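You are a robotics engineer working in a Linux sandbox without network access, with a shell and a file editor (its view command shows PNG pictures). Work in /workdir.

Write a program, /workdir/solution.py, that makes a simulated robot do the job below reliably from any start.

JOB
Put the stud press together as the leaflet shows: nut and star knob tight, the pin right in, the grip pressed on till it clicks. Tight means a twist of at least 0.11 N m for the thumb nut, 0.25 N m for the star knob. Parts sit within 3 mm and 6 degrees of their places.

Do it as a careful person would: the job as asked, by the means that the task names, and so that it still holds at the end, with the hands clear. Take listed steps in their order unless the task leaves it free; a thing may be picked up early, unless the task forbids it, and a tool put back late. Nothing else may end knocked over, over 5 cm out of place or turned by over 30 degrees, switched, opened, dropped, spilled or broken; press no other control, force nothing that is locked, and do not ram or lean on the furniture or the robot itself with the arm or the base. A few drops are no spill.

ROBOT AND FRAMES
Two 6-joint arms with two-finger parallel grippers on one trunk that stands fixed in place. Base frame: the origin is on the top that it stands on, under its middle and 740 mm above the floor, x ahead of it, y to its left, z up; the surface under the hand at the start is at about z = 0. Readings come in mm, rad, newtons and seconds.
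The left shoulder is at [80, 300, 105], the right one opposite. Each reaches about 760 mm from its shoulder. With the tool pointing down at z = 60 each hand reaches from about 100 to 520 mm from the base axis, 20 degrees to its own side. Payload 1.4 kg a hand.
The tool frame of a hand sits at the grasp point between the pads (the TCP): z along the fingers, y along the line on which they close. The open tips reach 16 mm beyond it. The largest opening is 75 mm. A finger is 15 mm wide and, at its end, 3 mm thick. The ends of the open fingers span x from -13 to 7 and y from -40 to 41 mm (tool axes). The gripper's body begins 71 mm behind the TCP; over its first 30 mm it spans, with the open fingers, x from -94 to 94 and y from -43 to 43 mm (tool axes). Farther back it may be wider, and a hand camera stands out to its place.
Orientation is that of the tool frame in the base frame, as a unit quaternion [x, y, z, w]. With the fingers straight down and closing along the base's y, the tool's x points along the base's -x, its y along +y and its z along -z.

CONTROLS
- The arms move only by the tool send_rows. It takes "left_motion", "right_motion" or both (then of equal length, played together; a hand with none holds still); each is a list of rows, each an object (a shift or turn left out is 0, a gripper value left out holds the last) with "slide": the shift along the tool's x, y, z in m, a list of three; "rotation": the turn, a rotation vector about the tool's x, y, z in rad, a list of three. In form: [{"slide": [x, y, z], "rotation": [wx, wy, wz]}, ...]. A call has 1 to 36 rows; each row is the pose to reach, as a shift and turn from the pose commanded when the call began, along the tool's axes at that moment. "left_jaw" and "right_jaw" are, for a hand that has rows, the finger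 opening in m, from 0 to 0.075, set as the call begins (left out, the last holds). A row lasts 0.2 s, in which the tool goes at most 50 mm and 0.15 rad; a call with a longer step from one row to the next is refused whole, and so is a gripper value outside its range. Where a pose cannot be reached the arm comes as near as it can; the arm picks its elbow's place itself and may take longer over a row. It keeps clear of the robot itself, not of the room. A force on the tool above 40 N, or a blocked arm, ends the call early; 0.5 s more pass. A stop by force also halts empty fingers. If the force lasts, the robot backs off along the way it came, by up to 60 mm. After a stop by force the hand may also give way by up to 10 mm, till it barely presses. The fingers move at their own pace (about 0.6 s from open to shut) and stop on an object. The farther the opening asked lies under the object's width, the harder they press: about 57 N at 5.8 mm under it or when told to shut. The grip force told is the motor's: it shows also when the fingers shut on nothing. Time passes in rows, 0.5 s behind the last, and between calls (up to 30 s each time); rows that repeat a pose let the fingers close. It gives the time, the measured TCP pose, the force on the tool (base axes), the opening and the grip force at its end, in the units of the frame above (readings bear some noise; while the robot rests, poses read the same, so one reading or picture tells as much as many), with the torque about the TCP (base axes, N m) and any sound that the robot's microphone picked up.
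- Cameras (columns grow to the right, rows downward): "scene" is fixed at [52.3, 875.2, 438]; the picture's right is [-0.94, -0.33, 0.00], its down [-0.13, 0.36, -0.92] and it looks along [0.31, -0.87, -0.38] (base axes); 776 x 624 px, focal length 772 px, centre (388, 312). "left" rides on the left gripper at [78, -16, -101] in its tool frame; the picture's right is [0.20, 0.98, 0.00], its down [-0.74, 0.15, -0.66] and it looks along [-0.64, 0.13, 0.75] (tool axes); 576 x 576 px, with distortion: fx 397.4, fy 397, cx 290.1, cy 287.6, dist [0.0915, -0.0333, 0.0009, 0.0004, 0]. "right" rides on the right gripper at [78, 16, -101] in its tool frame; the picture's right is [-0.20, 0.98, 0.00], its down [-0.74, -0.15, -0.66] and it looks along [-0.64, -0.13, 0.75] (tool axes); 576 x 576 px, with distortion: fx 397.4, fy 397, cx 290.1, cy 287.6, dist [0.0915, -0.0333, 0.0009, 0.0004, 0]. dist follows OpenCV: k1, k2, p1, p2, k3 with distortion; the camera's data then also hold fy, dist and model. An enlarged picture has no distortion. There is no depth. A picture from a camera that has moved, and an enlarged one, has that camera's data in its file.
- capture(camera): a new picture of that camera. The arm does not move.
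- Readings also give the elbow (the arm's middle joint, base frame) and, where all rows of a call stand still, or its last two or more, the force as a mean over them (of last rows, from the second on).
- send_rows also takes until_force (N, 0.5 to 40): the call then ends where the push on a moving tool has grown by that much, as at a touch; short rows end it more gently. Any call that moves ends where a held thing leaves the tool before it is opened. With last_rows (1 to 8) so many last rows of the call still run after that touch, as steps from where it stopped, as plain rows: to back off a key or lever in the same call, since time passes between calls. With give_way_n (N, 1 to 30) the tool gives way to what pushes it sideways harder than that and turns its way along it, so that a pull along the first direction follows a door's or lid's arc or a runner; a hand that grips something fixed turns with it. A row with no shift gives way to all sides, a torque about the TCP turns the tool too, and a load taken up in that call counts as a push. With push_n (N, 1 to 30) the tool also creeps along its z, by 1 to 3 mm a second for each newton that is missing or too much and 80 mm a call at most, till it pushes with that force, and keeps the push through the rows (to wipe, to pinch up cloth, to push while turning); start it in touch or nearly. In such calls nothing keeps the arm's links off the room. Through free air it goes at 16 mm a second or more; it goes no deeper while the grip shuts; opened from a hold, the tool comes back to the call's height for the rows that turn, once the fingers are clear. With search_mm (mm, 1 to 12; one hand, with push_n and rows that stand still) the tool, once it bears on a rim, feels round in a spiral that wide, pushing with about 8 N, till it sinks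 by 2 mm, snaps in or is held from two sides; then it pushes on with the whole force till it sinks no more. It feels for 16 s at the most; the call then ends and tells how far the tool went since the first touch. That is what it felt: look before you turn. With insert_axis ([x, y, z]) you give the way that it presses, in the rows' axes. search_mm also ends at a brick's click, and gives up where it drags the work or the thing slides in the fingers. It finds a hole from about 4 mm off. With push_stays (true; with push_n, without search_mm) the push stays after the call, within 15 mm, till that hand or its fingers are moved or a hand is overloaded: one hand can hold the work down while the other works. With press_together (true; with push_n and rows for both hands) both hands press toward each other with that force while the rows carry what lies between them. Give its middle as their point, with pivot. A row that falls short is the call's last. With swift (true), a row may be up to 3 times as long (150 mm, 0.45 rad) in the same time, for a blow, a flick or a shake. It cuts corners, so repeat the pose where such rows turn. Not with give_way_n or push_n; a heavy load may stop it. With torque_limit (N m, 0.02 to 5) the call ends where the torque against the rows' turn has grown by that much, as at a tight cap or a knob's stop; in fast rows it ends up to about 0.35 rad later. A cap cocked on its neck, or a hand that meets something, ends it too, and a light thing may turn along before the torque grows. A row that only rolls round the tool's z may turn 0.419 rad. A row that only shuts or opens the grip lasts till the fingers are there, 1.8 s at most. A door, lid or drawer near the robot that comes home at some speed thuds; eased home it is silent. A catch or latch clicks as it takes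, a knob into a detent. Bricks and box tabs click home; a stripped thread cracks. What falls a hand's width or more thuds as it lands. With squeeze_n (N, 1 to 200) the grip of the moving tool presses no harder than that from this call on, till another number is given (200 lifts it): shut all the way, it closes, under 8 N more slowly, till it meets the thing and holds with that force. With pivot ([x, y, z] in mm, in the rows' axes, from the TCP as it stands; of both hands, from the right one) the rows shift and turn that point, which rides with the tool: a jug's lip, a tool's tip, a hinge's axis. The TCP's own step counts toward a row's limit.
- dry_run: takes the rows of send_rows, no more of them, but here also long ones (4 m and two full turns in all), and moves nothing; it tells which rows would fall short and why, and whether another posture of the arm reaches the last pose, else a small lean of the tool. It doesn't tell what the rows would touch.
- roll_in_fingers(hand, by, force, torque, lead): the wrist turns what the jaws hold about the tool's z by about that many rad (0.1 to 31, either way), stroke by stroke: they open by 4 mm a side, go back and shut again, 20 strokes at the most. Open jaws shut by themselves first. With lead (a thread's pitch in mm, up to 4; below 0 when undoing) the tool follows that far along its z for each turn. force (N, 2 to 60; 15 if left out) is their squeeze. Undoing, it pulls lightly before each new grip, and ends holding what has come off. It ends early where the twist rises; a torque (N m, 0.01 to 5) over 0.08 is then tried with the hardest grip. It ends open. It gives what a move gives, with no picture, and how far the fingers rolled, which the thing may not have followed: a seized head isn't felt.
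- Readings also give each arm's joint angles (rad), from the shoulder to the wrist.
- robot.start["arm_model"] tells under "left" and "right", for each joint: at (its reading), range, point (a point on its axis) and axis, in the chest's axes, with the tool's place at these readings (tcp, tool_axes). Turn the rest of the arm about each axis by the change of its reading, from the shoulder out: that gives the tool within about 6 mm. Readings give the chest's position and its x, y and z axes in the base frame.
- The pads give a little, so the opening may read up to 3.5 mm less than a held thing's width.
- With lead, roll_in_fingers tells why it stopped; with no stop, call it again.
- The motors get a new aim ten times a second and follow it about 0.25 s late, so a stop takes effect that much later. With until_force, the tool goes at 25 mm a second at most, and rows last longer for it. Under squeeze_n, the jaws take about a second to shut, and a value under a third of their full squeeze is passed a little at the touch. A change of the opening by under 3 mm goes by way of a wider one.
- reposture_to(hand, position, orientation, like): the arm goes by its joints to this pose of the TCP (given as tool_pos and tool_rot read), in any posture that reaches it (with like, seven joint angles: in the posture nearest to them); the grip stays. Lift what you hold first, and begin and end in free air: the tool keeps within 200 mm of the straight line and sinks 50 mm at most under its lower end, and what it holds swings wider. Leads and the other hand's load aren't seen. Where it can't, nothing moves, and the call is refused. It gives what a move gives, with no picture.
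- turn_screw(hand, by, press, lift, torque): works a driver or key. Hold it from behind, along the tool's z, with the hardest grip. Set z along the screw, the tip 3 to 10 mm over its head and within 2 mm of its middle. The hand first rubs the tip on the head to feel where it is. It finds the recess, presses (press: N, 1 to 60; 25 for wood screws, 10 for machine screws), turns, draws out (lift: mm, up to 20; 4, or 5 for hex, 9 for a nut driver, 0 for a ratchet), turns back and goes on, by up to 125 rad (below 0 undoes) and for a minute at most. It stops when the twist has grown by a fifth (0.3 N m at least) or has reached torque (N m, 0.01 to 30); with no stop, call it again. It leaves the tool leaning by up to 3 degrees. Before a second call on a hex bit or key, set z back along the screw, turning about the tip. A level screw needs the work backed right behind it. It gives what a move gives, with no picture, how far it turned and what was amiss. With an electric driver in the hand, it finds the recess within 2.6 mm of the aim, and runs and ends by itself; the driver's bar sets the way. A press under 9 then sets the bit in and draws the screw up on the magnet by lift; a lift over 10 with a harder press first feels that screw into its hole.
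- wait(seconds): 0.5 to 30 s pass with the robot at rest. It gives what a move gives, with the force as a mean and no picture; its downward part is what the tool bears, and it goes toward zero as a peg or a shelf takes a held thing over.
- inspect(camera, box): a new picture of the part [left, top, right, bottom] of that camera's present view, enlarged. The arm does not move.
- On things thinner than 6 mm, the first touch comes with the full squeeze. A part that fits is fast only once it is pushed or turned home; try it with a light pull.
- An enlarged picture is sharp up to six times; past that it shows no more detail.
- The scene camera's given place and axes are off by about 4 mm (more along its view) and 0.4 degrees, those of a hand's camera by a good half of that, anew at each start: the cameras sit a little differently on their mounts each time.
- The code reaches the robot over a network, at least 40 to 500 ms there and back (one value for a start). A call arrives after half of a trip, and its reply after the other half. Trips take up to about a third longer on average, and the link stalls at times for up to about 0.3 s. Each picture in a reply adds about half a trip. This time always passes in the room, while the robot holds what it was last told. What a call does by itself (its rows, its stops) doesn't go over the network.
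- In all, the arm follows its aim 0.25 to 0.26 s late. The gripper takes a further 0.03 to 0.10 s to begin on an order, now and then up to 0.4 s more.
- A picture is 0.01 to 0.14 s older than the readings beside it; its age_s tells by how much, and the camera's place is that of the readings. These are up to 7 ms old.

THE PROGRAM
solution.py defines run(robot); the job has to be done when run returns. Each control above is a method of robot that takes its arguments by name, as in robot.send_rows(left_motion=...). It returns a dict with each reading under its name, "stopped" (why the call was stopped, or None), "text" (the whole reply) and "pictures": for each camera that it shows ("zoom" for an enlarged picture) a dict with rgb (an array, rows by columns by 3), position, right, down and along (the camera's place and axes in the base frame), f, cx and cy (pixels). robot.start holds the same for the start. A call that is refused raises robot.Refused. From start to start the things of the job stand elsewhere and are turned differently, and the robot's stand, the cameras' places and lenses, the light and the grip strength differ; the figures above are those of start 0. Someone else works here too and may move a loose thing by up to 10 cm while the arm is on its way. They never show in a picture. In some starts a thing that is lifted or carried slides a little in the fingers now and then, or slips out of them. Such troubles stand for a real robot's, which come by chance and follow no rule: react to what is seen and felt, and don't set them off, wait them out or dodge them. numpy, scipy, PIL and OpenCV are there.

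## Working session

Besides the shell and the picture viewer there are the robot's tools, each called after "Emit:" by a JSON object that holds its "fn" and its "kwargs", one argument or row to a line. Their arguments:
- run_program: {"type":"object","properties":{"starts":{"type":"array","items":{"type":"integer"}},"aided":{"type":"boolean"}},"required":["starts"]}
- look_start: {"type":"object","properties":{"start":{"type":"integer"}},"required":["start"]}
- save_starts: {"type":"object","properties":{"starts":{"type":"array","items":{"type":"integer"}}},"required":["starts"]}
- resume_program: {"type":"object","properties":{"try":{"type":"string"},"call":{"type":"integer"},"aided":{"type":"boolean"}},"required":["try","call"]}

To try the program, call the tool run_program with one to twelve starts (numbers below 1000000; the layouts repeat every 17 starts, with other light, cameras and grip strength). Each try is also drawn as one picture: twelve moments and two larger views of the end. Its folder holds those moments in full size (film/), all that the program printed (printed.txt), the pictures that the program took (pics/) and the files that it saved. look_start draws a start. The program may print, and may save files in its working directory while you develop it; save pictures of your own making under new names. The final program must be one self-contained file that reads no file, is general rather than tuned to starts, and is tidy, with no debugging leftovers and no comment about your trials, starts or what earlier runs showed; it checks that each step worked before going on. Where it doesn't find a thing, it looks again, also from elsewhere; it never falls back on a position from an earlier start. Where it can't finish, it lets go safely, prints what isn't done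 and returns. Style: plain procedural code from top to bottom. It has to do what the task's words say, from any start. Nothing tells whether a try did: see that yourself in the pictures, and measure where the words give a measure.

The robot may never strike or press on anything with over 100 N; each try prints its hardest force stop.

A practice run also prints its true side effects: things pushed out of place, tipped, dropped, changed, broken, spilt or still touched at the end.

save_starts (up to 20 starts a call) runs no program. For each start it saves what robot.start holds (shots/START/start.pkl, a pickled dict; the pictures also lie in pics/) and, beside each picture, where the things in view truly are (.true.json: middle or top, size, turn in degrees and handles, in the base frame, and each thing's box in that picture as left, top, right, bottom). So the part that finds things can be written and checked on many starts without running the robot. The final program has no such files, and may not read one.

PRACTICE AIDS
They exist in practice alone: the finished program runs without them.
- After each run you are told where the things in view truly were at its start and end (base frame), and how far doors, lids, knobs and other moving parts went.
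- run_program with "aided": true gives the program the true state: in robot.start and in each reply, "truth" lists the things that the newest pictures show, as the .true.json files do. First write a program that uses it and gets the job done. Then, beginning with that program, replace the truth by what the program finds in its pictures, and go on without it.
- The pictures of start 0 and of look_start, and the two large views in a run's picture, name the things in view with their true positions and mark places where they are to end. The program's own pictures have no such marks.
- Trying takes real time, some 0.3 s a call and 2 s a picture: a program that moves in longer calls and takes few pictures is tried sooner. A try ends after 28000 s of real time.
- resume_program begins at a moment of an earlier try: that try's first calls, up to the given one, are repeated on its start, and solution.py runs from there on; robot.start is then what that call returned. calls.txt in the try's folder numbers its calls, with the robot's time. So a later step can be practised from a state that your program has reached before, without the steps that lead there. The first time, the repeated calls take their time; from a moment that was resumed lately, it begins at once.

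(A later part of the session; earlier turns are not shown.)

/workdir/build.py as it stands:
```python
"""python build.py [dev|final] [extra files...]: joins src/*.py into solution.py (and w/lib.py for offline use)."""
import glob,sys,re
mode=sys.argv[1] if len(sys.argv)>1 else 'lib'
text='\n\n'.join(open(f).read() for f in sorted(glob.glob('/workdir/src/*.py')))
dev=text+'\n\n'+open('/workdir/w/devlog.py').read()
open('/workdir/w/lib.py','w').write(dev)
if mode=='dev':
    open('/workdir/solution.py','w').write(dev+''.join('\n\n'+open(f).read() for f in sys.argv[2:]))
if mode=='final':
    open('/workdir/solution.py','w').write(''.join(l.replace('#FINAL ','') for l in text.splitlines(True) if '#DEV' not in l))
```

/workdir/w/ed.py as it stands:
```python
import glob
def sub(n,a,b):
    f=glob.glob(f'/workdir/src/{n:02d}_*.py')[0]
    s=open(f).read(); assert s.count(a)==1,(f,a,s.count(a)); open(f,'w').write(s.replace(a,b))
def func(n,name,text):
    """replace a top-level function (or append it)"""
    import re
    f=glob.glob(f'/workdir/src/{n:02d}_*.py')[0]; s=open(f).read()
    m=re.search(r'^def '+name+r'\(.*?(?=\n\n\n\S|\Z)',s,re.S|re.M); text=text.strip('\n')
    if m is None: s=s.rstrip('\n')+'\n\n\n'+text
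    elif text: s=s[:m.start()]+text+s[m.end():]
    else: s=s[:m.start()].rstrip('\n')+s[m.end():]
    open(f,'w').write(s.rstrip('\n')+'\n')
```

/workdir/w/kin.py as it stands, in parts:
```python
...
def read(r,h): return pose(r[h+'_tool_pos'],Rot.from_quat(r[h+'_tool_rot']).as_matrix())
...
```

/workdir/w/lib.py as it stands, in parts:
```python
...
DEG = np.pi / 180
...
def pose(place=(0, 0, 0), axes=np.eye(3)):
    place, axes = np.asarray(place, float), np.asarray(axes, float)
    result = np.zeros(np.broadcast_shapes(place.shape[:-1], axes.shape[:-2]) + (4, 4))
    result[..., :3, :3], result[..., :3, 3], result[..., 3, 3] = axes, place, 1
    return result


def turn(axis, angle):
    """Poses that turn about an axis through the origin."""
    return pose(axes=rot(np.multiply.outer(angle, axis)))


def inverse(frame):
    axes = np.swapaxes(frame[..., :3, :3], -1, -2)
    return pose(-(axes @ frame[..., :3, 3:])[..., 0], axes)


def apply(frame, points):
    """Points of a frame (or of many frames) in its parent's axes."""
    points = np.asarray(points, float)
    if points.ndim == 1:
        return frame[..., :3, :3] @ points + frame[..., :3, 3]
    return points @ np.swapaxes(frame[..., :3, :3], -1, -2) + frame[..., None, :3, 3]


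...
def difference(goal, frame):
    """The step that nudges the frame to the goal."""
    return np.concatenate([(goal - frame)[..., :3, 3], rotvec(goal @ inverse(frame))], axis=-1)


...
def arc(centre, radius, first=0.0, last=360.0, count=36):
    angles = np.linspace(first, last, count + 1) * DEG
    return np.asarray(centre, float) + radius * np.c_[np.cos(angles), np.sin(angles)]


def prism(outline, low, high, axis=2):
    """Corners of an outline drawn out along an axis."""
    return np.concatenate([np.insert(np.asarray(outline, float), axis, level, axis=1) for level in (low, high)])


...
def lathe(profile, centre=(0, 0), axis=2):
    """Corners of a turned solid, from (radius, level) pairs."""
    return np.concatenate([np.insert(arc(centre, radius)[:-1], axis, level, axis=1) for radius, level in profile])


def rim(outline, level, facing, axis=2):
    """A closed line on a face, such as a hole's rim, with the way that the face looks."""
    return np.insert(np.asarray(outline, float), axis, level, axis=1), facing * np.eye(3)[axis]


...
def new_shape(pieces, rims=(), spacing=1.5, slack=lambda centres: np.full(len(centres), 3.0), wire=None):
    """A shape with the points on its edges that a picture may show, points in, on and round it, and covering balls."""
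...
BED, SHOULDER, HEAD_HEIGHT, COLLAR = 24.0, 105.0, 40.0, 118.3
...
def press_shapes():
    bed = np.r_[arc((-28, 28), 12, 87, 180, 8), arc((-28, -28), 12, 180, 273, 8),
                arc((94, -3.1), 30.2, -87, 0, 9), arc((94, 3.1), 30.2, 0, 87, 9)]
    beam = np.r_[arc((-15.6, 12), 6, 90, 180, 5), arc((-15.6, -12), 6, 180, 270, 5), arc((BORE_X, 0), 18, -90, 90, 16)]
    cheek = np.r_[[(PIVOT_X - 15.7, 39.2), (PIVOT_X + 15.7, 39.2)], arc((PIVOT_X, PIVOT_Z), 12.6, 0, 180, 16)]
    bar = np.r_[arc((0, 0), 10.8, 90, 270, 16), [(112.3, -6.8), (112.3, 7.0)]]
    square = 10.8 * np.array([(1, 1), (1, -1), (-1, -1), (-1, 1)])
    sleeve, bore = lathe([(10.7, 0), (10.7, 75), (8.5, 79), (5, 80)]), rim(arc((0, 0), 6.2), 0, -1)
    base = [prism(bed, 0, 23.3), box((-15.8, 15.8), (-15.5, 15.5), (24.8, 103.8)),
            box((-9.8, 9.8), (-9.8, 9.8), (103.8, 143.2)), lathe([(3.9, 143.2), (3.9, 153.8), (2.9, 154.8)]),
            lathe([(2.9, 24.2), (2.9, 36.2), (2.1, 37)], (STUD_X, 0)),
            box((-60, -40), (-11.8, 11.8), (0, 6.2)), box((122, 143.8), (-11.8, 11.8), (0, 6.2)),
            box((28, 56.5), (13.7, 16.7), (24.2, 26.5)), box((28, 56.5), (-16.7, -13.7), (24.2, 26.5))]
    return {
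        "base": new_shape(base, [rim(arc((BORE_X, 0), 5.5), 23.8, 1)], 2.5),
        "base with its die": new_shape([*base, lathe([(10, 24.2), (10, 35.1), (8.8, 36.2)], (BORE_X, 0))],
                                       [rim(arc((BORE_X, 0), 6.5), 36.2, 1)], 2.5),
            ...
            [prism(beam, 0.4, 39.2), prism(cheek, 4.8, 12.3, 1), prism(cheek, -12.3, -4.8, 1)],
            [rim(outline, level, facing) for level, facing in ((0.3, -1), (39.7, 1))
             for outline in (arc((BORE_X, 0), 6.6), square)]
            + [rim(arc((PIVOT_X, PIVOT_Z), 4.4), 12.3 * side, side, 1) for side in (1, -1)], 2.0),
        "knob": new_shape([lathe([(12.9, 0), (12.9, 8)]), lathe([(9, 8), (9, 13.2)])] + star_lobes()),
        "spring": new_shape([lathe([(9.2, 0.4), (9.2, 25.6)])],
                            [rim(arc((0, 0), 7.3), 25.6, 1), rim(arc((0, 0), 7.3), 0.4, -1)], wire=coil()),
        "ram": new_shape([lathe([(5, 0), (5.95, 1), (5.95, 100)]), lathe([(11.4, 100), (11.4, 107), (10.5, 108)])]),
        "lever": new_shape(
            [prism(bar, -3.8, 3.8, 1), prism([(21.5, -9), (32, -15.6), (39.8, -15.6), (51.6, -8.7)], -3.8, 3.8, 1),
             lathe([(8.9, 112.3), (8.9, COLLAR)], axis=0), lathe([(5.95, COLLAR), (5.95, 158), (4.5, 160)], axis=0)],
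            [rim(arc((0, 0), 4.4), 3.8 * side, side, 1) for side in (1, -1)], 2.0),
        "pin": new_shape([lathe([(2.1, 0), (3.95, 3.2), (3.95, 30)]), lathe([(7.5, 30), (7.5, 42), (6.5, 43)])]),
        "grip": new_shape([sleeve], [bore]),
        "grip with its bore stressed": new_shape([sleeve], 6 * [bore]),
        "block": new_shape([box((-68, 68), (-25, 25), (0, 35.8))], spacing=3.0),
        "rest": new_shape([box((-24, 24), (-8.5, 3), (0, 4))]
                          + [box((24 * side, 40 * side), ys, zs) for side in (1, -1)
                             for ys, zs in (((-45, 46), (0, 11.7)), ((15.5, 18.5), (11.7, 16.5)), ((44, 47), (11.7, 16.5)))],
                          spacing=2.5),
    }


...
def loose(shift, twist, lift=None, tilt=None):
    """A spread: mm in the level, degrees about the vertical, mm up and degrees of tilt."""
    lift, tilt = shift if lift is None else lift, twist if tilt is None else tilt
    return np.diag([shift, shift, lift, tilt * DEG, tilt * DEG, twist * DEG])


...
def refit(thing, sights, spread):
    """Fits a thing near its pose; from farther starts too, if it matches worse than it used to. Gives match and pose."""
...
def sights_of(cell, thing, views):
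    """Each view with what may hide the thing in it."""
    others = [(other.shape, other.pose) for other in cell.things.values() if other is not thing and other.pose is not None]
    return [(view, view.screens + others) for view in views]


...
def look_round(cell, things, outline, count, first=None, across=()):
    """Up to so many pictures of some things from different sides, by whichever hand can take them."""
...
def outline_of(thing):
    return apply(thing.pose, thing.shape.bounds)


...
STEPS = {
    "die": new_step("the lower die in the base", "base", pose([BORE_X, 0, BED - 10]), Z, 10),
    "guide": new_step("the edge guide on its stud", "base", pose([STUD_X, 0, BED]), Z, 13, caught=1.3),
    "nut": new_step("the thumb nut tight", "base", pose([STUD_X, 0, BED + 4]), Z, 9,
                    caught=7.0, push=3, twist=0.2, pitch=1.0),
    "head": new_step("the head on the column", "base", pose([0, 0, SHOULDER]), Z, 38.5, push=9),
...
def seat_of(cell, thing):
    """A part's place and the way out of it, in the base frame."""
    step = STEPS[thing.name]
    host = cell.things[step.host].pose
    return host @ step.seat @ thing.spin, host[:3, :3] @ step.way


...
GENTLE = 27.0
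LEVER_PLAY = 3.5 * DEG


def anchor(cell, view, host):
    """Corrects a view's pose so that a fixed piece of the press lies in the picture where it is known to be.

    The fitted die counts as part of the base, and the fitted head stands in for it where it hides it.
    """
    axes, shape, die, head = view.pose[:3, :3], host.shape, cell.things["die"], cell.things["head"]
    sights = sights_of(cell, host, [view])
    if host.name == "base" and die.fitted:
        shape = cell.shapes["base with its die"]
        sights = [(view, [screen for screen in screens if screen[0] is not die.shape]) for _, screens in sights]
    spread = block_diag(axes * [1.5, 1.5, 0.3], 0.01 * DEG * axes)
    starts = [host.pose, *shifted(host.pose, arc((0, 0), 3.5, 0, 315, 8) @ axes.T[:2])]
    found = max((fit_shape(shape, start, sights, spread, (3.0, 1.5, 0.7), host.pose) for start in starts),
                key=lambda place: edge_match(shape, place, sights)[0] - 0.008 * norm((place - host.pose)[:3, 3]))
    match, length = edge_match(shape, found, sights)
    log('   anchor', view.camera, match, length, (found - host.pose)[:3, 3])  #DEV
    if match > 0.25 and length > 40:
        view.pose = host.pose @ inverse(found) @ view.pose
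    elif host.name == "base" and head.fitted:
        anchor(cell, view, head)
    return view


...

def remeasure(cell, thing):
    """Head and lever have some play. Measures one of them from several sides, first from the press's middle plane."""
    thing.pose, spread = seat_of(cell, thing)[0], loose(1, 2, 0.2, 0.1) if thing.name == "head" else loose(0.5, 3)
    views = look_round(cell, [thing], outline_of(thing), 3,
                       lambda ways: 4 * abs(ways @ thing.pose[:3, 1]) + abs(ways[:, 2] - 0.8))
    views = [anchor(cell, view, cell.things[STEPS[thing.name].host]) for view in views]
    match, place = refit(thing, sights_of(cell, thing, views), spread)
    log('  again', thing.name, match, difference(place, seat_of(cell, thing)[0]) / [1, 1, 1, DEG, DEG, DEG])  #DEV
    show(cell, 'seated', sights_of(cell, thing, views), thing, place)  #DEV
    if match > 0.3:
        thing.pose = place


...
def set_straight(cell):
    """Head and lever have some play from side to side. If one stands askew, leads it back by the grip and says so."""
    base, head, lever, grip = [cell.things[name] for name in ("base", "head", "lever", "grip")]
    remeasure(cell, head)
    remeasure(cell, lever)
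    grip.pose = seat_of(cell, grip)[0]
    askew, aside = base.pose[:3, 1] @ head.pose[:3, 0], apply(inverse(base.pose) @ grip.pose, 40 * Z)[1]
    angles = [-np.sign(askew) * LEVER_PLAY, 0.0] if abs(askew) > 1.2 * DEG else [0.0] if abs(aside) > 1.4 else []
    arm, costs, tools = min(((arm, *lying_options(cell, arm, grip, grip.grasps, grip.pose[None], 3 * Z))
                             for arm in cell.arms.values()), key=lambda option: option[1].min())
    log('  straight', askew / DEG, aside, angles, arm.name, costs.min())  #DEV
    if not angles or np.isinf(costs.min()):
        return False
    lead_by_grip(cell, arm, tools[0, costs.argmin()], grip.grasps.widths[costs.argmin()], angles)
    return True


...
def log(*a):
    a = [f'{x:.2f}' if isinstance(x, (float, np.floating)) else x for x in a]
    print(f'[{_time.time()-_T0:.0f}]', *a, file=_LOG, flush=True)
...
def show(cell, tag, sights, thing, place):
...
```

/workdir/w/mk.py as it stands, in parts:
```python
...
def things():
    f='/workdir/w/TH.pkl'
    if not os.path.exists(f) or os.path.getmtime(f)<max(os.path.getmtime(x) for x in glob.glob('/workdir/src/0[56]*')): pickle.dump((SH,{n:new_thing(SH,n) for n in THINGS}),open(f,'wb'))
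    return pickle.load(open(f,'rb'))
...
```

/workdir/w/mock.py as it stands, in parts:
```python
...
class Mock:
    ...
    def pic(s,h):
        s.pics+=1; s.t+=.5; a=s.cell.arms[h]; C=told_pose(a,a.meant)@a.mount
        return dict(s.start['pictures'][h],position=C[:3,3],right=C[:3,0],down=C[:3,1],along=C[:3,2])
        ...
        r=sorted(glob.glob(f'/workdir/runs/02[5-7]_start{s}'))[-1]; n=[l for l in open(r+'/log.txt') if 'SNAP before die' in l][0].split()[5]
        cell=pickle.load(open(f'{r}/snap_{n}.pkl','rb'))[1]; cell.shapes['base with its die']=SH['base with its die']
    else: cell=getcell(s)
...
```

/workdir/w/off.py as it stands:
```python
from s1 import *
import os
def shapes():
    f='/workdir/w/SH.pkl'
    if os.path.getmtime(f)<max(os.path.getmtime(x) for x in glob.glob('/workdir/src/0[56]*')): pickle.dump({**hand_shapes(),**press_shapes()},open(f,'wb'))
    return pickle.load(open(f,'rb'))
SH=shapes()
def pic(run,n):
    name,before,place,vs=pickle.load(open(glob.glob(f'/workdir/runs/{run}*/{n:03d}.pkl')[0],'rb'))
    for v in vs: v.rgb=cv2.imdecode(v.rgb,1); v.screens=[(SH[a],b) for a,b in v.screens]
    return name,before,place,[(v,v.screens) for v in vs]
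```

```bash
cd /workdir/w && python3 - <<'E'
from ed import *
sub(6,'''    sleeve, bore = lathe([(10.7, 0), (10.7, 75), (8.5, 79), (5, 80)]), rim(arc((0, 0), 6.2), 0, -1)
''','''    sleeve, bore = np.array([(10.7, 0), (10.7, 75), (8.5, 79), (5, 80)]), rim(arc((0, 0), 6.2), 0, -1)
    lever = [prism(bar, -3.8, 3.8, 1), prism([(21.5, -9), (32, -15.6), (39.8, -15.6), (51.6, -8.7)], -3.8, 3.8, 1),
             lathe([(8.9, 112.3), (8.9, COLLAR)], axis=0)]
''')
sub(6,'''        "lever": new_shape(
            [prism(bar, -3.8, 3.8, 1), prism([(21.5, -9), (32, -15.6), (39.8, -15.6), (51.6, -8.7)], -3.8, 3.8, 1),
             lathe([(8.9, 112.3), (8.9, COLLAR)], axis=0), lathe([(5.95, COLLAR), (5.95, 158), (4.5, 160)], axis=0)],
            [rim(arc((0, 0), 4.4), 3.8 * side, side, 1) for side in (1, -1)], 2.0),
''','''        "lever": new_shape([*lever, lathe([(5.95, COLLAR), (5.95, 158), (4.5, 160)], axis=0)],
                           [rim(arc((0, 0), 4.4), 3.8 * side, side, 1) for side in (1, -1)], 2.0),
        "lever with its grip": new_shape([*lever, lathe(sleeve + [0, COLLAR], axis=0)], spacing=2.0),
''')
sub(6,'''        "grip": new_shape([sleeve], [bore]),
        "grip with its bore stressed": new_shape([sleeve], 6 * [bore]),''','''        "grip": new_shape([lathe(sleeve)], [bore]),
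        "grip with its bore stressed": new_shape([lathe(sleeve)], 6 * [bore]),''')
sub(9,'''    others = [(other.shape, other.pose) for other in cell.things.values() if other is not thing and other.pose is not None]
''','''    others = [(other.shape, other.pose) for other in cell.things.values()
              if other.name not in thing.name.split() and other.pose is not None]
''')
sub(13,'''LEVER_PLAY = 3.5 * DEG


def anchor''','''LEVER_PLAY, LEVER_SAG = 3.5 * DEG, pose(1.1 * Z) @ turn(Y, 3.9 * DEG)


def as_one(cell, thing, rider):
    """A piece of the press and a part that sits on it, as one thing to fit."""
    name = f"{thing.name} with its {rider.name}"
    return Record(name=name, shape=cell.shapes[name], pose=thing.pose, match=thing.match)


def anchor''')
sub(13,'''    axes, shape, die, head = view.pose[:3, :3], host.shape, cell.things["die"], cell.things["head"]
    sights = sights_of(cell, host, [view])
    if host.name == "base" and die.fitted:
        shape = cell.shapes["base with its die"]
        sights = [(view, [screen for screen in screens if screen[0] is not die.shape]) for _, screens in sights]
''','''    axes, die, head = view.pose[:3, :3], cell.things["die"], cell.things["head"]
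    whole = as_one(cell, host, die) if host.name == "base" and die.fitted else host
    shape, sights = whole.shape, sights_of(cell, whole, [view])
''')
func(13,'remeasure','''
def remeasure(cell, thing, rider=None):
    """Head and lever have some play. Measures one of them from several sides, first from the press's middle plane."""
    thing.pose, spread = seat_of(cell, thing)[0], loose(1, 2, 0.2, 0.1)
    if thing.name == "lever":
        thing.pose, spread = thing.pose @ LEVER_SAG, loose(0.5, 3, 0.5, 1)
    views = look_round(cell, [thing], outline_of(thing), 3,
                       lambda ways: 4 * abs(ways @ thing.pose[:3, 1]) + abs(ways[:, 2] - 0.8))
    whole = as_one(cell, thing, rider) if rider else thing
    sights = sights_of(cell, whole, [anchor(cell, view, cell.things[STEPS[thing.name].host]) for view in views])
    match, place = refit(whole, sights, spread)
    log('  again', thing.name, match, difference(place, seat_of(cell, thing)[0]) / [1, 1, 1, DEG, DEG, DEG])  #DEV
    show(cell, 'seated', sights, thing, place)  #DEV
    if match > 0.3:
        thing.pose = place
''')
sub(13,'''    remeasure(cell, lever)
    grip.pose''','''    remeasure(cell, lever, grip)
    grip.pose''')
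s=open('mock.py').read()
s=s.replace("cell.shapes['base with its die']=SH['base with its die']","cell.shapes.update({k:SH[k] for k in ('base with its die','lever with its grip')})")
open('mock.py','w').write(s)
E
cd .. && python3 build.py lib && grep -n "sights_of(" src/*.py | cut -c1-160; cd w && cat > lg2.py <<'E'
from off import *
import re
cases=[]
for f in sorted(glob.glob('/workdir/runs/02[67]_*/log.txt')+glob.glob('/workdir/runs/03[01]_*/log.txt')):
    L=open(f).read().split('\n'); on=False
    for i,l in enumerate(L):
        if 'grip on' in l: on=True
        if not on and 'again lever' in l:
            cases.append((f.split('/')[-2],int(L[i+1].split()[-1]),float(l.split()[3])))
np.set_printoptions(precision=2,suppress=True,linewidth=200)
for run,n,m in cases[int(sys.argv[1])::2]:
    name,before,place,sights=pic(run,n)
    tip=lambda p:apply(inverse(before)@p,X*160)[1:]
    t=Record(name='lever',shape=SH['lever'],pose=before@LEVER_SAG,match=0.75)
    m1,p1=refit(t,sights,loose(0.5,3,0.5,1))
    print(run,n,'old %.2f'%m,tip(place),'| refit %.2f %s'%(m1,tip(p1)),flush=True)
E
python3 -c "import off"; (timeout 500 python3 lg2.py 0 > lg0.txt 2>&1 & timeout 500 python3 lg2.py 1 > lg1.txt 2>&1; wait); sort lg0.txt lg1.txt
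```

```text
src/09_finding.py:128:def sights_of(cell, thing, views):
src/09_finding.py:165:             for k, (view, screens) in enumerate(sights_of(cell, thing, views))]
src/09_finding.py:166:    sights = sights_of(cell, thing, [views[k] for _, k in sorted(worth)[-6:]])
src/10_looking.py:172:    sights = sights_of(cell, thing, views)
src/12_handling.py:7:    sights = sights_of(cell, thing, views)
src/12_handling.py:26:    sights = sights_of(cell, thing, views)
src/13_assembling.py:20:    shape, sights = whole.shape, sights_of(cell, whole, [view])
src/13_assembling.py:37:        match, place = refit(host, sights_of(cell, host, views), loose(1.5, 1.5, 1.5, 0.2))
src/13_assembling.py:169:    sights = sights_of(cell, thing, seat_views(cell, thing, lookers, middle, reach))
src/13_assembling.py:271:        sights = sights_of(cell, thing, agree_with(cell, views, host))
src/13_assembling.py:366:    sights = sights_of(cell, whole, [anchor(cell, view, cell.things[STEPS[thing.name].host]) for view in views])
026_start77 103 old 0.60 [-5.22 -5.68] | refit 0.80 [  0.62 -10.19]
026_start78 99 old 0.76 [-5.46 -9.26] | refit 0.76 [-5.45 -9.27]
026_start79 105 old 0.67 [-0.68 -7.97] | refit 0.70 [-0.11 -9.63]
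026_start80 101 old 0.75 [-2.25 -9.66] | refit 0.76 [-2.21 -9.68]
026_start81 104 old 0.78 [-1.76 -8.13] | refit 0.78 [-1.59 -8.22]
026_start82 93 old 0.65 [-1.66 -9.34] | refit 0.66 [-1.27 -9.88]
026_start83 109 old 0.68 [-1.69 -8.55] | refit 0.70 [-1.41 -9.2 ]
026_start84 105 old 0.76 [ -1.33 -10.6 ] | refit 0.76 [ -1.32 -10.6 ]
027_start100 110 old 0.63 [-5.33 -8.79] | refit 0.77 [-3.71 -9.84]
027_start85 107 old 0.77 [-1.71 -9.04] | refit 0.77 [-1.72 -9.05]
027_start88 113 old 0.59 [-4.63 -3.61] | refit 0.84 [ 0.12 -9.29]
027_start91 99 old 0.70 [-1.69 -9.37] | refit 0.70 [-1.69 -9.38]
027_start93 107 old 0.77 [ -1.68 -10.18] | refit 0.77 [ -1.68 -10.19]
027_start97 113 old 0.79 [-1.08 -9.53] | refit 0.79 [-1.08 -9.53]
027_start98 107 old 0.65 [-3.66 -8.83] | refit 0.65 [-3.66 -8.83]
030_start99 56 old 0.50 [ 0.49 -5.78] | refit 0.73 [ 1.45 -9.03]
031_start101 111 old 0.56 [-2.98 -8.36] | refit 0.66 [  0.41 -10.94]
031_start103 134 old 0.69 [ -0.45 -10.09] | refit 0.69 [ -0.45 -10.1 ]
031_start104 128 old 0.72 [-1.13 -9.91] | refit 0.72 [-1.12 -9.91]
031_start106 120 old 0.68 [-2.58 -9.35] | refit 0.68 [-2.58 -9.35]
031_start107 94 old 0.57 [-10.32  -4.61] | refit 0.75 [ -0.51 -11.18]
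031_start109 113 old 0.68 [-3.61 -8.86] | refit 0.68 [-3.6  -8.87]
031_start111 124 old 0.48 [ 0.42 -9.46] | refit 0.74 [ 0.3  -9.88]
031_start112 104 old 0.70 [ 3.85 -9.65] | refit 0.70 [ 3.86 -9.66]
```

```bash
cd /workdir/w && cp -r ../src src_bak7 && (Q=0.003 timeout 560 python3 mock.py 72 > mk0.txt 2>&1 & Q=0.003 timeout 560 python3 mock.py 78 slip 3 > mk1.txt 2>&1; wait); tail -n 8 mk0.txt mk1.txt | cut -c1-200; cd .. && python3 build.py dev w/plan.py && cat w/plan.py && python3 -c "import ast;ast.parse(open('solution.py').read())"
```

```text
==> mk0.txt <==
MOCK stop in ['send', 'trace', 'swing', 'travel', 'park', 'look_round']
Trouble: the right arm fell short: mock force stop
[27] TROUBLE the right arm fell short: mock force stop 
The press is put together.
LAYOUT 72 unfitted [] calls 496 pics 192 t 1643 cpu 106

==> mk1.txt <==
Traceback (most recent call last):
  File "/workdir/w/mock.py", line 5, in <module>
    R=np.random.default_rng(int(sys.argv[3]) if len(sys.argv)>3 else 0); P=float(sys.argv[2]) if len(sys.argv)>2 else 0
                                                                           ~~~~~^^^^^^^^^^^^^
ValueError: could not convert string to float: 'slip'
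PLAN=['base',*STEPS]
```

```bash
cd /workdir/w && (Q=0.003 timeout 560 python3 mock.py 78 0.003 3 > mk1.txt 2>&1 & Q=0.003 timeout 560 python3 mock.py 83 0.003 4 > mk0.txt 2>&1; wait); tail -n 4 mk0.txt mk1.txt | cut -c1-200
```

```text
==> mk0.txt <==
Trouble: the knob slipped out of the fingers
[31] TROUBLE the knob slipped out of the fingers 
The press is put together.
LAYOUT 83 unfitted [] calls 603 pics 255 t 2033 cpu 113

==> mk1.txt <==
Trouble: the lever slipped out of the fingers
[117] TROUBLE the lever slipped out of the fingers 
The press is put together.
LAYOUT 78 unfitted [] calls 685 pics 311 t 2373 cpu 164
```

Emit:
{"fn": "run_program", "kwargs": {
  "starts": [113,114,115,116,117,118,119,122]
}}

```text
start 113: the program ran to its end; ended at 2748 s after 1068 calls; force stops 0; side effects: none; picture: runs/032_start113/film.png
truly, at the start (base frame, mm): lower die middle [366.0, 229.0, 37.0], turned -83.0 degrees; edge guide middle [444.0, -77.0, 10.0], turned -88.0 degrees; press head middle [433.0, -272.0, 48.0], turned 130.0 degrees; return spring middle [108.0, 101.0, 13.0], turned -20.0 degrees; press ram middle [371.0, 185.0, 58.0], turned -83.0 degrees; press lever middle [168.0, -151.0, 16.0], turned -13.0 degrees; pivot pin middle [403.0, 71.0, 22.0], turned 44.0 degrees; thumb nut middle [317.0, 78.0, 12.0], turned 84.0 degrees; star knob middle [215.0, 33.0, 13.0], turned -146.0 degrees; lever grip middle [226.0, -156.0, 23.0], turned -13.0 degrees; parts block middle [371.0, 185.0, 18.0], turned -83.0 degrees; letter s type middle [375.0, 433.0, 24.0], turned -90.0 degrees; type stick middle [375.0, 475.0, 9.0], turned -90.0 degrees; lever rest middle [197.0, -149.0, 9.0], turned -103.0 degrees; press leaflet middle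 [609.0, -35.0, 133.0], turned -92.0 degrees
truly, at the end (base frame, mm): lower die middle [350.0, -98.0, 25.0], turned 18.0 degrees; edge guide middle [350.0, -56.0, 34.0], turned -91.0 degrees; press head middle [350.0, -52.0, 153.0], turned -90.0 degrees; return spring middle [350.0, -98.0, 158.0], turned -64.0 degrees; press ram middle [350.0, -98.0, 125.0], turned -81.0 degrees; press lever middle [350.0, -136.0, 197.0], turned -90.0 degrees; pivot pin middle [346.0, -62.0, 190.0], turned -90.0 degrees; thumb nut middle [350.0, -53.0, 40.0], turned 135.0 degrees; star knob middle [349.0, -11.0, 158.0], turned -127.0 degrees; lever grip middle [350.0, -219.0, 210.0], turned -1.0 degrees; lever rest middle [197.0, -149.0, 9.0], turned -103.0 degrees; parts block middle [371.0, 184.0, 18.0], turned -83.0 degrees; letter s type middle [375.0, 433.0, 24.0], turned -90.0 degrees; type stick middle [375.0, 475.0, 9.0], turned -90.0 degrees
Trouble: the head does not sit right
Trouble: the spring is no longer where it was
The press is put together.

start 114: the program ran to its end; ended at 2298 s after 937 calls; force stops 0; side effects: none; picture: runs/032_start114/film.png
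truly, at the start (base frame, mm): lower die middle [286.0, 119.0, 37.0], turned -63.0 degrees; edge guide middle [448.0, 52.0, 10.0], turned 31.0 degrees; press head middle [437.0, -218.0, 48.0], turned 159.0 degrees; return spring middle [334.0, -283.0, 13.0], turned -42.0 degrees; press ram middle [306.0, 79.0, 58.0], turned -63.0 degrees; press lever middle [217.0, -329.0, 16.0], turned 36.0 degrees; pivot pin middle [326.0, 39.0, 28.0], turned -63.0 degrees; thumb nut middle [106.0, -73.0, 12.0], turned -53.0 degrees; star knob middle [260.0, -111.0, 13.0], turned 151.0 degrees; lever grip middle [257.0, -287.0, 23.0], turned 36.0 degrees; letter s type middle [375.0, 383.0, 24.0], turned -90.0 degrees; figure four type middle [375.0, 425.0, 24.0], turned 90.0 degrees; type stick middle [375.0, 425.0, 9.0], turned -90.0 degrees; lever rest middle [233.0, -305.0, 9.0], turned -54.0 degrees; parts block middle [306.0, 79.0, 18.0], turned -63.0 degrees; press leaflet middle [629.0, -130.0, 133.0], turned -90.0 degrees
truly, at the end (base frame, mm): lower die middle [350.0, -148.0, 25.0], turned -142.0 degrees; edge guide middle [350.0, -104.0, 34.0], turned -90.0 degrees; press head middle [350.0, -102.0, 153.0], turned -90.0 degrees; return spring middle [350.0, -147.0, 158.0], turned 68.0 degrees; press ram middle [349.0, -148.0, 125.0], turned -93.0 degrees; press lever middle [350.0, -186.0, 198.0], turned -90.0 degrees; pivot pin middle [346.0, -111.0, 190.0], turned -90.0 degrees; thumb nut middle [350.0, -103.0, 40.0], turned -167.0 degrees; star knob middle [349.0, -58.0, 157.0], turned 120.0 degrees; lever grip middle [351.0, -268.0, 211.0], turned -8.0 degrees; lever rest middle [233.0, -306.0, 9.0], turned -53.0 degrees; letter s type middle [375.0,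 383.0, 24.0], turned -90.0 degrees; figure four type middle [375.0, 425.0, 24.0], turned 90.0 degrees; type stick middle [375.0, 425.0, 9.0], turned -90.0 degrees; letter t type middle [375.0, 467.0, 24.0], turned -90.0 degrees; parts block middle [305.0, 78.0, 18.0], turned -63.0 degrees
The press is put together.

start 115: the program ran to its end; ended at 2930 s after 1062 calls; force stops 0; side effects: none; picture: runs/032_start115/film.png
truly, at the start (base frame, mm): lower die middle [377.0, 140.0, 37.0], turned -88.0 degrees; edge guide middle [217.0, 290.0, 10.0], turned 2.0 degrees; press head middle [138.0, -62.0, 48.0], turned 11.0 degrees; return spring middle [266.0, -177.0, 13.0], turned -131.0 degrees; press lever middle [187.0, -301.0, 16.0], turned 30.0 degrees; pivot pin middle [331.0, -2.0, 22.0], turned 133.0 degrees; star knob middle [162.0, 42.0, 13.0], turned 1.0 degrees; lever grip middle [232.0, -264.0, 23.0], turned 30.0 degrees; letter s type middle [275.0, 433.0, 24.0], turned -90.0 degrees; lever rest middle [206.0, -279.0, 9.0], turned -60.0 degrees; parts block middle [379.0, 95.0, 18.0], turned -88.0 degrees; figure four type middle [275.0, 475.0, 24.0], turned 90.0 degrees; type stick middle [275.0, 475.0, 9.0], turned -90.0 degrees; press leaflet middle [531.0, -66.0, 133.0], turned -90.0 degrees; letter t type middle [275.0, 517.0, 24.0], turned -90.0 degrees; letter l type middle [180.0, 475.0, 24.0], turned -90.0 degrees
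truly, at the end (base frame, mm): lower die middle [250.0, -98.0, 25.0], turned 67.0 degrees; edge guide middle [250.0, -56.0, 34.0], turned -93.0 degrees; press head middle [250.0, -52.0, 153.0], turned -90.0 degrees; return spring middle [250.0, -98.0, 158.0], turned -152.0 degrees; press ram middle [249.0, -98.0, 125.0], turned -58.0 degrees; press lever middle [248.0, -135.0, 198.0], turned -89.0 degrees; pivot pin middle [246.0, -61.0, 190.0], turned 89.0 degrees; thumb nut middle [250.0, -53.0, 40.0], turned -168.0 degrees; star knob middle [251.0, -8.0, 157.0], turned 61.0 degrees; lever grip middle [246.0, -218.0, 211.0], turned -7.0 degrees; lever rest middle [206.0, -279.0, 9.0], turned -60.0 degrees; letter s type middle [275.0, 433.0, 24.0], turned -90.0 degrees; letter l type middle [180.0, 475.0, 24.0], turned -90.0 degrees; figure four type middle [275.0, 475.0, 24.0], turned 90.0 degrees; type stick middle [180.0, 475.0, 9.0], turned -90.0 degrees; type stick middle [275.0, 475.0, 9.0], turned -90.0 degrees
The press is put together.

start 116: the program ran to its end; ended at 2137 s after 875 calls; force stops 0; side effects: none; picture: runs/032_start116/film.png
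truly, at the start (base frame, mm): lower die middle [270.0, 163.0, 37.0], turned -84.0 degrees; edge guide middle [273.0, -175.0, 10.0], turned 2.0 degrees; press head middle [449.0, -277.0, 48.0], turned 149.0 degrees; return spring middle [455.0, -191.0, 13.0], turned -113.0 degrees; press ram middle [275.0, 118.0, 58.0], turned -84.0 degrees; press lever middle [180.0, -281.0, 16.0], turned 11.0 degrees; pivot pin middle [369.0, 46.0, 22.0], turned 149.0 degrees; thumb nut middle [116.0, 95.0, 12.0], turned -30.0 degrees; star knob middle [155.0, 38.0, 13.0], turned 149.0 degrees; lever grip middle [235.0, -260.0, 23.0], turned 11.0 degrees; letter s type middle [375.0, 433.0, 24.0], turned -90.0 degrees; type stick middle [375.0, 475.0, 9.0], turned -90.0 degrees; lever rest middle [206.0, -266.0, 9.0], turned -79.0 degrees; parts block middle [275.0, 118.0, 18.0], turned -84.0 degrees; press leaflet middle [629.0, -80.0, 133.0], turned -90.0 degrees
truly, at the end (base frame, mm): lower die middle [350.0, -98.0, 25.0], turned 65.0 degrees; edge guide middle [350.0, -56.0, 34.0], turned -91.0 degrees; press head middle [351.0, -52.0, 153.0], turned -88.0 degrees; return spring middle [353.0, -98.0, 158.0], turned -49.0 degrees; press ram middle [353.0, -98.0, 125.0], turned -16.0 degrees; press lever middle [351.0, -136.0, 197.0], turned -89.0 degrees; pivot pin middle [347.0, -62.0, 189.0], turned 92.0 degrees; thumb nut middle [350.0, -53.0, 40.0], turned -86.0 degrees; star knob middle [349.0, -11.0, 158.0], turned -126.0 degrees; lever grip middle [351.0, -219.0, 210.0], turned -8.0 degrees; lever rest middle [207.0, -266.0, 9.0], turned -79.0 degrees; parts block middle [275.0, 118.0, 18.0], turned -84.0 degrees; letter s type middle [375.0, 433.0, 24.0],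 turned -90.0 degrees; figure four type middle [375.0, 475.0, 24.0], turned 90.0 degrees; type stick middle [375.0, 475.0, 9.0], turned -90.0 degrees; letter t type middle [375.0, 517.0, 24.0], turned -90.0 degrees
The press is put together.

start 117: the program ran to its end; ended at 2646 s after 1079 calls; force stops 0; side effects: none; picture: runs/032_start117/film.png
truly, at the start (base frame, mm): lower die middle [271.0, 187.0, 37.0], turned -60.0 degrees; edge guide middle [424.0, -139.0, 10.0], turned -148.0 degrees; press head middle [201.0, -163.0, 48.0], turned 92.0 degrees; return spring middle [534.0, 136.0, 13.0], turned 109.0 degrees; press ram middle [293.0, 148.0, 58.0], turned -60.0 degrees; press lever middle [343.0, -271.0, 16.0], turned 3.0 degrees; pivot pin middle [442.0, 9.0, 22.0], turned 71.0 degrees; thumb nut middle [173.0, 58.0, 12.0], turned 19.0 degrees; star knob middle [270.0, -112.0, 13.0], turned -21.0 degrees; lever grip middle [400.0, -258.0, 23.0], turned 3.0 degrees; lever rest middle [370.0, -260.0, 9.0], turned -87.0 degrees; letter s type middle [375.0, 433.0, 24.0], turned -90.0 degrees; figure four type middle [375.0, 475.0, 24.0], turned 90.0 degrees; parts block middle [293.0, 148.0, 18.0], turned -60.0 degrees; type stick middle [375.0, 475.0, 9.0], turned -90.0 degrees; type stick middle [280.0, 475.0, 9.0], turned -90.0 degrees
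truly, at the end (base frame, mm): lower die middle [350.0, -98.0, 25.0], turned -72.0 degrees; edge guide middle [350.0, -55.0, 34.0], turned -91.0 degrees; press head middle [351.0, -52.0, 153.0], turned -89.0 degrees; return spring middle [351.0, -98.0, 158.0], turned 81.0 degrees; press ram middle [351.0, -98.0, 125.0], turned -41.0 degrees; press lever middle [351.0, -136.0, 197.0], turned -90.0 degrees; pivot pin middle [347.0, -62.0, 190.0], turned 91.0 degrees; thumb nut middle [350.0, -53.0, 40.0], turned 46.0 degrees; star knob middle [351.0, -9.0, 158.0], turned 54.0 degrees; lever grip middle [351.0, -219.0, 210.0], turned -8.0 degrees; lever rest middle [369.0, -260.0, 9.0], turned -86.0 degrees; parts block middle [293.0, 148.0, 18.0], turned -60.0 degrees; type stick middle [280.0, 475.0, 9.0], turned -90.0 degrees; letter s type middle [375.0, 433.0, 24.0], turned -90.0 degrees; letter z type middle [280.0, 517.0, 24.0], turned -90.0 degrees; figure four type middle [375.0, 475.0, 24.0], turned 90.0 degrees
The press is put together.

start 118: the program ran to its end; ended at 2781 s after 1147 calls; force stops 0; side effects: none; picture: runs/032_start118/film.png
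truly, at the start (base frame, mm): lower die middle [416.0, 309.0, 37.0], turned -93.0 degrees; press head middle [96.0, -90.0, 48.0], turned 65.0 degrees; return spring middle [124.0, 37.0, 13.0], turned -125.0 degrees; press ram middle [414.0, 264.0, 58.0], turned -93.0 degrees; press lever middle [376.0, -129.0, 16.0], turned -37.0 degrees; pivot pin middle [436.0, 140.0, 22.0], turned 104.0 degrees; thumb nut middle [250.0, 306.0, 12.0], turned 75.0 degrees; star knob middle [217.0, 16.0, 13.0], turned -157.0 degrees; lever grip middle [428.0, -156.0, 23.0], turned -37.0 degrees; parts block middle [414.0, 264.0, 18.0], turned -93.0 degrees; lever rest middle [404.0, -138.0, 9.0], turned -127.0 degrees; letter s type middle [375.0, 533.0, 24.0], turned -90.0 degrees; press leaflet middle [591.0, -58.0, 133.0], turned -91.0 degrees; type stick middle [375.0, 575.0, 9.0], turned -90.0 degrees
truly, at the end (base frame, mm): edge guide middle [350.0, 45.0, 34.0], turned -90.0 degrees; press head middle [350.0, 48.0, 153.0], turned -90.0 degrees; return spring middle [350.0, 2.0, 158.0], turned 168.0 degrees; press ram middle [350.0, 2.0, 125.0], turned -91.0 degrees; press lever middle [350.0, -36.0, 197.0], turned -90.0 degrees; pivot pin middle [345.0, 38.0, 190.0], turned 90.0 degrees; thumb nut middle [350.0, 47.0, 40.0], turned -79.0 degrees; star knob middle [351.0, 89.0, 158.0], turned -53.0 degrees; lever grip middle [351.0, -119.0, 210.0], turned 0.0 degrees; parts block middle [414.0, 264.0, 18.0], turned -93.0 degrees; lever rest middle [403.0, -137.0, 9.0], turned -127.0 degrees
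Trouble: the spring does not sit right
Trouble: the spring does not sit right
The press is put together.

start 119: the program ran to its end; ended at 3251 s after 1229 calls; force stops 0; side effects: none; picture: runs/032_start119/film.png
truly, at the start (base frame, mm): lower die middle [425.0, 359.0, 37.0], turned -81.0 degrees; edge guide middle [337.0, 425.0, 10.0], turned -94.0 degrees; press head middle [447.0, -68.0, 48.0], turned -49.0 degrees; return spring middle [338.0, 317.0, 13.0], turned -55.0 degrees; press ram middle [432.0, 314.0, 58.0], turned -81.0 degrees; press lever middle [257.0, -181.0, 16.0], turned 9.0 degrees; pivot pin middle [469.0, 104.0, 22.0], turned -27.0 degrees; thumb nut middle [336.0, 230.0, 12.0], turned 84.0 degrees; star knob middle [219.0, 165.0, 13.0], turned 68.0 degrees; lever grip middle [312.0, -162.0, 23.0], turned 9.0 degrees; parts block middle [432.0, 314.0, 18.0], turned -81.0 degrees; lever rest middle [283.0, -167.0, 9.0], turned -81.0 degrees; press leaflet middle [630.0, 71.0, 133.0], turned -91.0 degrees; figure four type middle [375.0, 625.0, 24.0], turned 90.0 degrees; type stick middle [375.0, 625.0, 9.0], turned -90.0 degrees; letter t type middle [375.0, 667.0, 24.0], turned -90.0 degrees
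truly, at the end (base frame, mm): lower die middle [350.0, 52.0, 25.0], turned -113.0 degrees; edge guide middle [349.0, 94.0, 34.0], turned -91.0 degrees; press head middle [350.0, 98.0, 153.0], turned -90.0 degrees; return spring middle [350.0, 53.0, 158.0], turned 15.0 degrees; press ram middle [350.0, 53.0, 125.0], turned -54.0 degrees; press lever middle [350.0, 14.0, 198.0], turned -90.0 degrees; pivot pin middle [346.0, 88.0, 190.0], turned -90.0 degrees; thumb nut middle [350.0, 97.0, 40.0], turned -73.0 degrees; star knob middle [349.0, 141.0, 157.0], turned 130.0 degrees; lever grip middle [350.0, -68.0, 211.0], turned 2.0 degrees; lever rest middle [282.0, -167.0, 9.0], turned -80.0 degrees; parts block middle [432.0, 313.0, 18.0], turned -81.0 degrees; letter s type middle [375.0, 583.0, 24.0], turned -90.0 degrees; figure four type middle [375.0, 625.0, 24.0], turned 90.0 degrees; type stick middle [375.0, 625.0, 9.0], turned -90.0 degrees; letter t type middle [375.0, 667.0, 24.0], turned -90.0 degrees
Trouble: something is in the left hand's way
Trouble: something is in the left hand's way
Trouble: something is in the left hand's way
Trouble: something is in the left hand's way
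Trouble: something is in the left hand's way
Trouble: the head slipped out of the fingers
The press is put together.

start 122: the program ran to its end; ended at 2573 s after 976 calls; force stops 0; side effects: none; picture: runs/032_start122/film.png
truly, at the start (base frame, mm): lower die middle [299.0, 117.0, 37.0], turned -103.0 degrees; edge guide middle [175.0, 147.0, 10.0], turned -109.0 degrees; press head middle [232.0, -164.0, 48.0], turned 107.0 degrees; return spring middle [341.0, 248.0, 13.0], turned 108.0 degrees; press ram middle [289.0, 74.0, 58.0], turned -103.0 degrees; press lever middle [193.0, -389.0, 16.0], turned 28.0 degrees; pivot pin middle [231.0, 48.0, 6.0], turned 63.0 degrees; thumb nut middle [110.0, -110.0, 12.0], turned -19.0 degrees; star knob middle [175.0, 9.0, 13.0], turned 17.0 degrees; lever grip middle [239.0, -353.0, 23.0], turned 28.0 degrees; letter s type middle [325.0, 383.0, 24.0], turned -90.0 degrees; figure four type middle [325.0, 425.0, 24.0], turned 90.0 degrees; type stick middle [325.0, 425.0, 9.0], turned -90.0 degrees; lever rest middle [212.0, -368.0, 9.0], turned -62.0 degrees; type stick middle [230.0, 425.0, 9.0], turned -90.0 degrees; letter z type middle [230.0, 467.0, 24.0], turned -90.0 degrees
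truly, at the end (base frame, mm): lower die middle [300.0, -148.0, 25.0], turned -137.0 degrees; edge guide middle [300.0, -105.0, 34.0], turned -89.0 degrees; press head middle [300.0, -102.0, 153.0], turned -90.0 degrees; return spring middle [300.0, -148.0, 158.0], turned 130.0 degrees; press ram middle [300.0, -147.0, 125.0], turned -67.0 degrees; press lever middle [299.0, -185.0, 198.0], turned -90.0 degrees; pivot pin middle [296.0, -111.0, 190.0], turned 90.0 degrees; thumb nut middle [300.0, -103.0, 40.0], turned 53.0 degrees; star knob middle [301.0, -58.0, 157.0], turned 63.0 degrees; lever grip middle [298.0, -268.0, 211.0], turned -6.0 degrees; lever rest middle [212.0, -368.0, 9.0], turned -61.0 degrees; type stick middle [230.0, 425.0, 9.0], turned -90.0 degrees; letter z type middle [230.0, 467.0, 24.0], turned -90.0 degrees; type stick middle [325.0, 425.0, 9.0], turned -90.0 degrees; letter t type middle [325.0, 467.0, 24.0], turned -90.0 degrees; parts block middle [289.0, 74.0, 18.0], turned -103.0 degrees
The press is put together.
```

```bash
cd /workdir/runs && for s in 113 114 115 116 117 118 119 122; do echo == $s; grep "again\|straight\|TROUBLE" 032_start$s/log.txt | cut -c1-130; done
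```

```text
== 113
[838] TROUBLE the head does not sit right 
[864]   again head 0.71 [-0.07  0.58  1.07  1.03  0.05 -0.31]
[1158]   again head 0.73 [ 0.18  0.26  0.99  0.    0.1  -0.42]
[1196] TROUBLE the spring is no longer where it was 
[1219]   again head 0.71 [ 0.17  0.62  0.49  0.1  -0.18 -0.45]
[2349]   again lever 0.75 [ 0.65 -0.04  1.2   3.81 -0.96 -0.73]
[2551]   again head 0.59 [ 0.27  0.73  0.39  0.07 -0.12 -0.11]
[2570]   again lever 0.77 [ 0.94  0.98  0.87  3.69 -2.31 -0.94]
[2570]   straight -0.11 -3.09 [0.0] right 1.30
[2639]   again head 0.64 [ 0.98  1.48  0.16  0.4  -0.59  0.25]
[2652]   again lever 0.62 [ 0.46  0.82  1.78  3.77  1.88 -0.08]
[2652]   straight 0.25 1.74 [0.0] right 1.34
== 114
[868]   again head 0.71 [ 0.03  0.23  0.77  1.   -0.03 -0.27]
[1163]   again head 0.68 [ 0.24  0.3   0.41 -0.12 -0.19 -0.49]
[1997]   again lever 0.76 [ 0.47  0.21  1.48  3.99 -0.63 -0.25]
[2213]   again head 0.76 [ 0.57  0.44 -0.03 -0.04 -0.36 -0.34]
[2236]   again lever 0.73 [ 0.92  0.6   1.32  3.45 -0.72 -0.46]
[2238]   straight -0.34 -2.04 [0.0] right 1.60
[2314]   again head 0.73 [ 0.29  1.38  0.98  0.04 -0.23 -0.31]
[2345]   again lever 0.74 [ 0.91  0.47  1.14  3.77 -1.22  0.65]
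[2346]   straight -0.31 0.83 [] right 1.61
== 115
[1331]   again head 0.65 [-0.02  0.66  0.59  0.72 -0.2  -0.08]
[1752]   again head 0.71 [ 0.36  1.13  0.71 -0.07 -0.22 -0.35]
[2631]   again lever 0.75 [ 0.69  0.87  0.81  3.51 -0.45 -1.4 ]
[2819]   again head 0.66 [ 0.06  0.71  1.36 -0.06 -0.11 -0.53]
[2832]   again lever 0.70 [ 0.81  1.52  1.01  4.14 -2.6   0.44]
[2833]   straight -0.53 -1.27 [] left 1.36
== 116
[813]   again head 0.70 [-0.03 -0.23  1.32  0.96 -0.23 -0.31]
[1092]   again head 0.69 [-0.03  0.28  1.27  0.06 -0.06 -0.5 ]
[1857]   again lever 0.70 [-1.9   0.52  1.71  4.09 -2.17  0.59]
[2056]   again head 0.50 [ 1.44 -0.1   0.66  0.   -0.36  0.91]
[2080]   again lever 0.73 [ 0.83  0.46  1.14  4.05 -1.56 -1.12]
[2081]   straight 0.91 1.07 [] right 1.61
== 117
[937]   again head 0.75 [-0.15  0.16  1.28  0.9  -0.02 -0.09]
[1274]   again head 0.68 [-0.17  0.36  1.28 -0.13  0.26 -0.22]
[2166]   again lever 0.68 [-0.29 -0.16  1.62  4.23 -0.73  0.67]
[2434]   again head 0.58 [ 0.13  0.45  0.9   0.23 -0.06  0.72]
[2450]   again lever 0.65 [ 0.96  1.    0.89  3.41 -0.43 -0.43]
[2451]   straight 0.72 2.22 [0.0] right 1.29
[2515]   again head 0.63 [ 0.11  0.58  0.9   0.22 -0.18  0.82]
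[2534]   again lever 0.79 [ 0.92  0.45  1.29  4.09 -0.27 -0.34]
[2535]   straight 0.82 2.58 [0.0] right 1.26
== 118
[855]   again head 0.56 [ 0.05  0.29  1.44  1.03  0.07 -0.17]
[1159]   again head 0.66 [ 0.2   0.57  1.24  0.22 -0.2  -0.25]
[1332] TROUBLE the spring does not sit right 
[1361]   again head 0.61 [ 0.47  0.82  0.25  0.1  -0.13 -0.44]
[1418] TROUBLE the spring does not sit right 
[1472]   again head 0.57 [ 0.28  0.18  0.55 -0.13 -0.   -0.37]
[2746]   again lever 0.77 [ 0.89 -0.33  1.39  4.23 -0.81 -0.69]
[2911]   again head 0.60 [ 0.15  0.6   0.25  0.29 -0.35 -0.61]
[2929]   again lever 0.74 [ 1.13  0.44  0.93  3.84 -0.43 -0.22]
[2930]   straight -0.61 -2.42 [0.0] right 0.48
[2993]   again head 0.66 [ 0.    0.13  0.08  0.03  0.12 -0.54]
[3015]   again lever 0.73 [ 0.45  0.06  1.26  4.22 -0.    0.46]
[3016]   straight -0.54 -0.01 [] right 0.59
== 119
[936] TROUBLE something is in the left hand's way 
[945] TROUBLE something is in the left hand's way 
[963] TROUBLE something is in the left hand's way 
[1001] TROUBLE something is in the left hand's way 
[1026] TROUBLE something is in the left hand's way 
[1036] TROUBLE the head slipped out of the fingers 
[1331]   again head 0.60 [-0.54  0.17  1.55  1.17 -0.17  0.34]
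[1737]   again head 0.63 [-0.48  0.61  0.62 -0.08 -0.21 -0.  ]
[2934]   again lever 0.70 [ 0.58 -0.25  1.2   3.88 -1.11 -0.92]
[3106]   again head 0.68 [-0.33  0.76  0.06 -0.16 -0.24  0.18]
[3124]   again lever 0.62 [ 0.05  0.2   1.61  3.95  2.99 -1.99]
[3125]   straight 0.18 -4.08 [0.0] left 0.18
[3221]   again head 0.63 [-0.56  0.46  1.08  0.09 -0.12  0.2 ]
[3242]   again lever 0.67 [ 1.29  0.39  1.38  3.65 -2.73 -0.93]
[3243]   straight 0.20 -2.55 [0.0] left 0.18
== 122
[966]   again head 0.58 [ 0.28 -0.89  0.97  0.83 -0.01 -0.07]
[1346]   again head 0.56 [ 0.4   0.08  1.07  0.28 -0.26 -0.09]
[2235]   again lever 0.73 [ 1.93  0.53  0.62  3.31 -1.27 -0.75]
[2523]   again head 0.65 [ 0.73  1.06  0.59 -0.11 -0.25 -0.49]
[2537]   again lever 0.58 [ 0.37  1.07  1.37  3.85 -1.97  0.43]
[2537]   straight -0.49 -0.92 [] right 1.70
```

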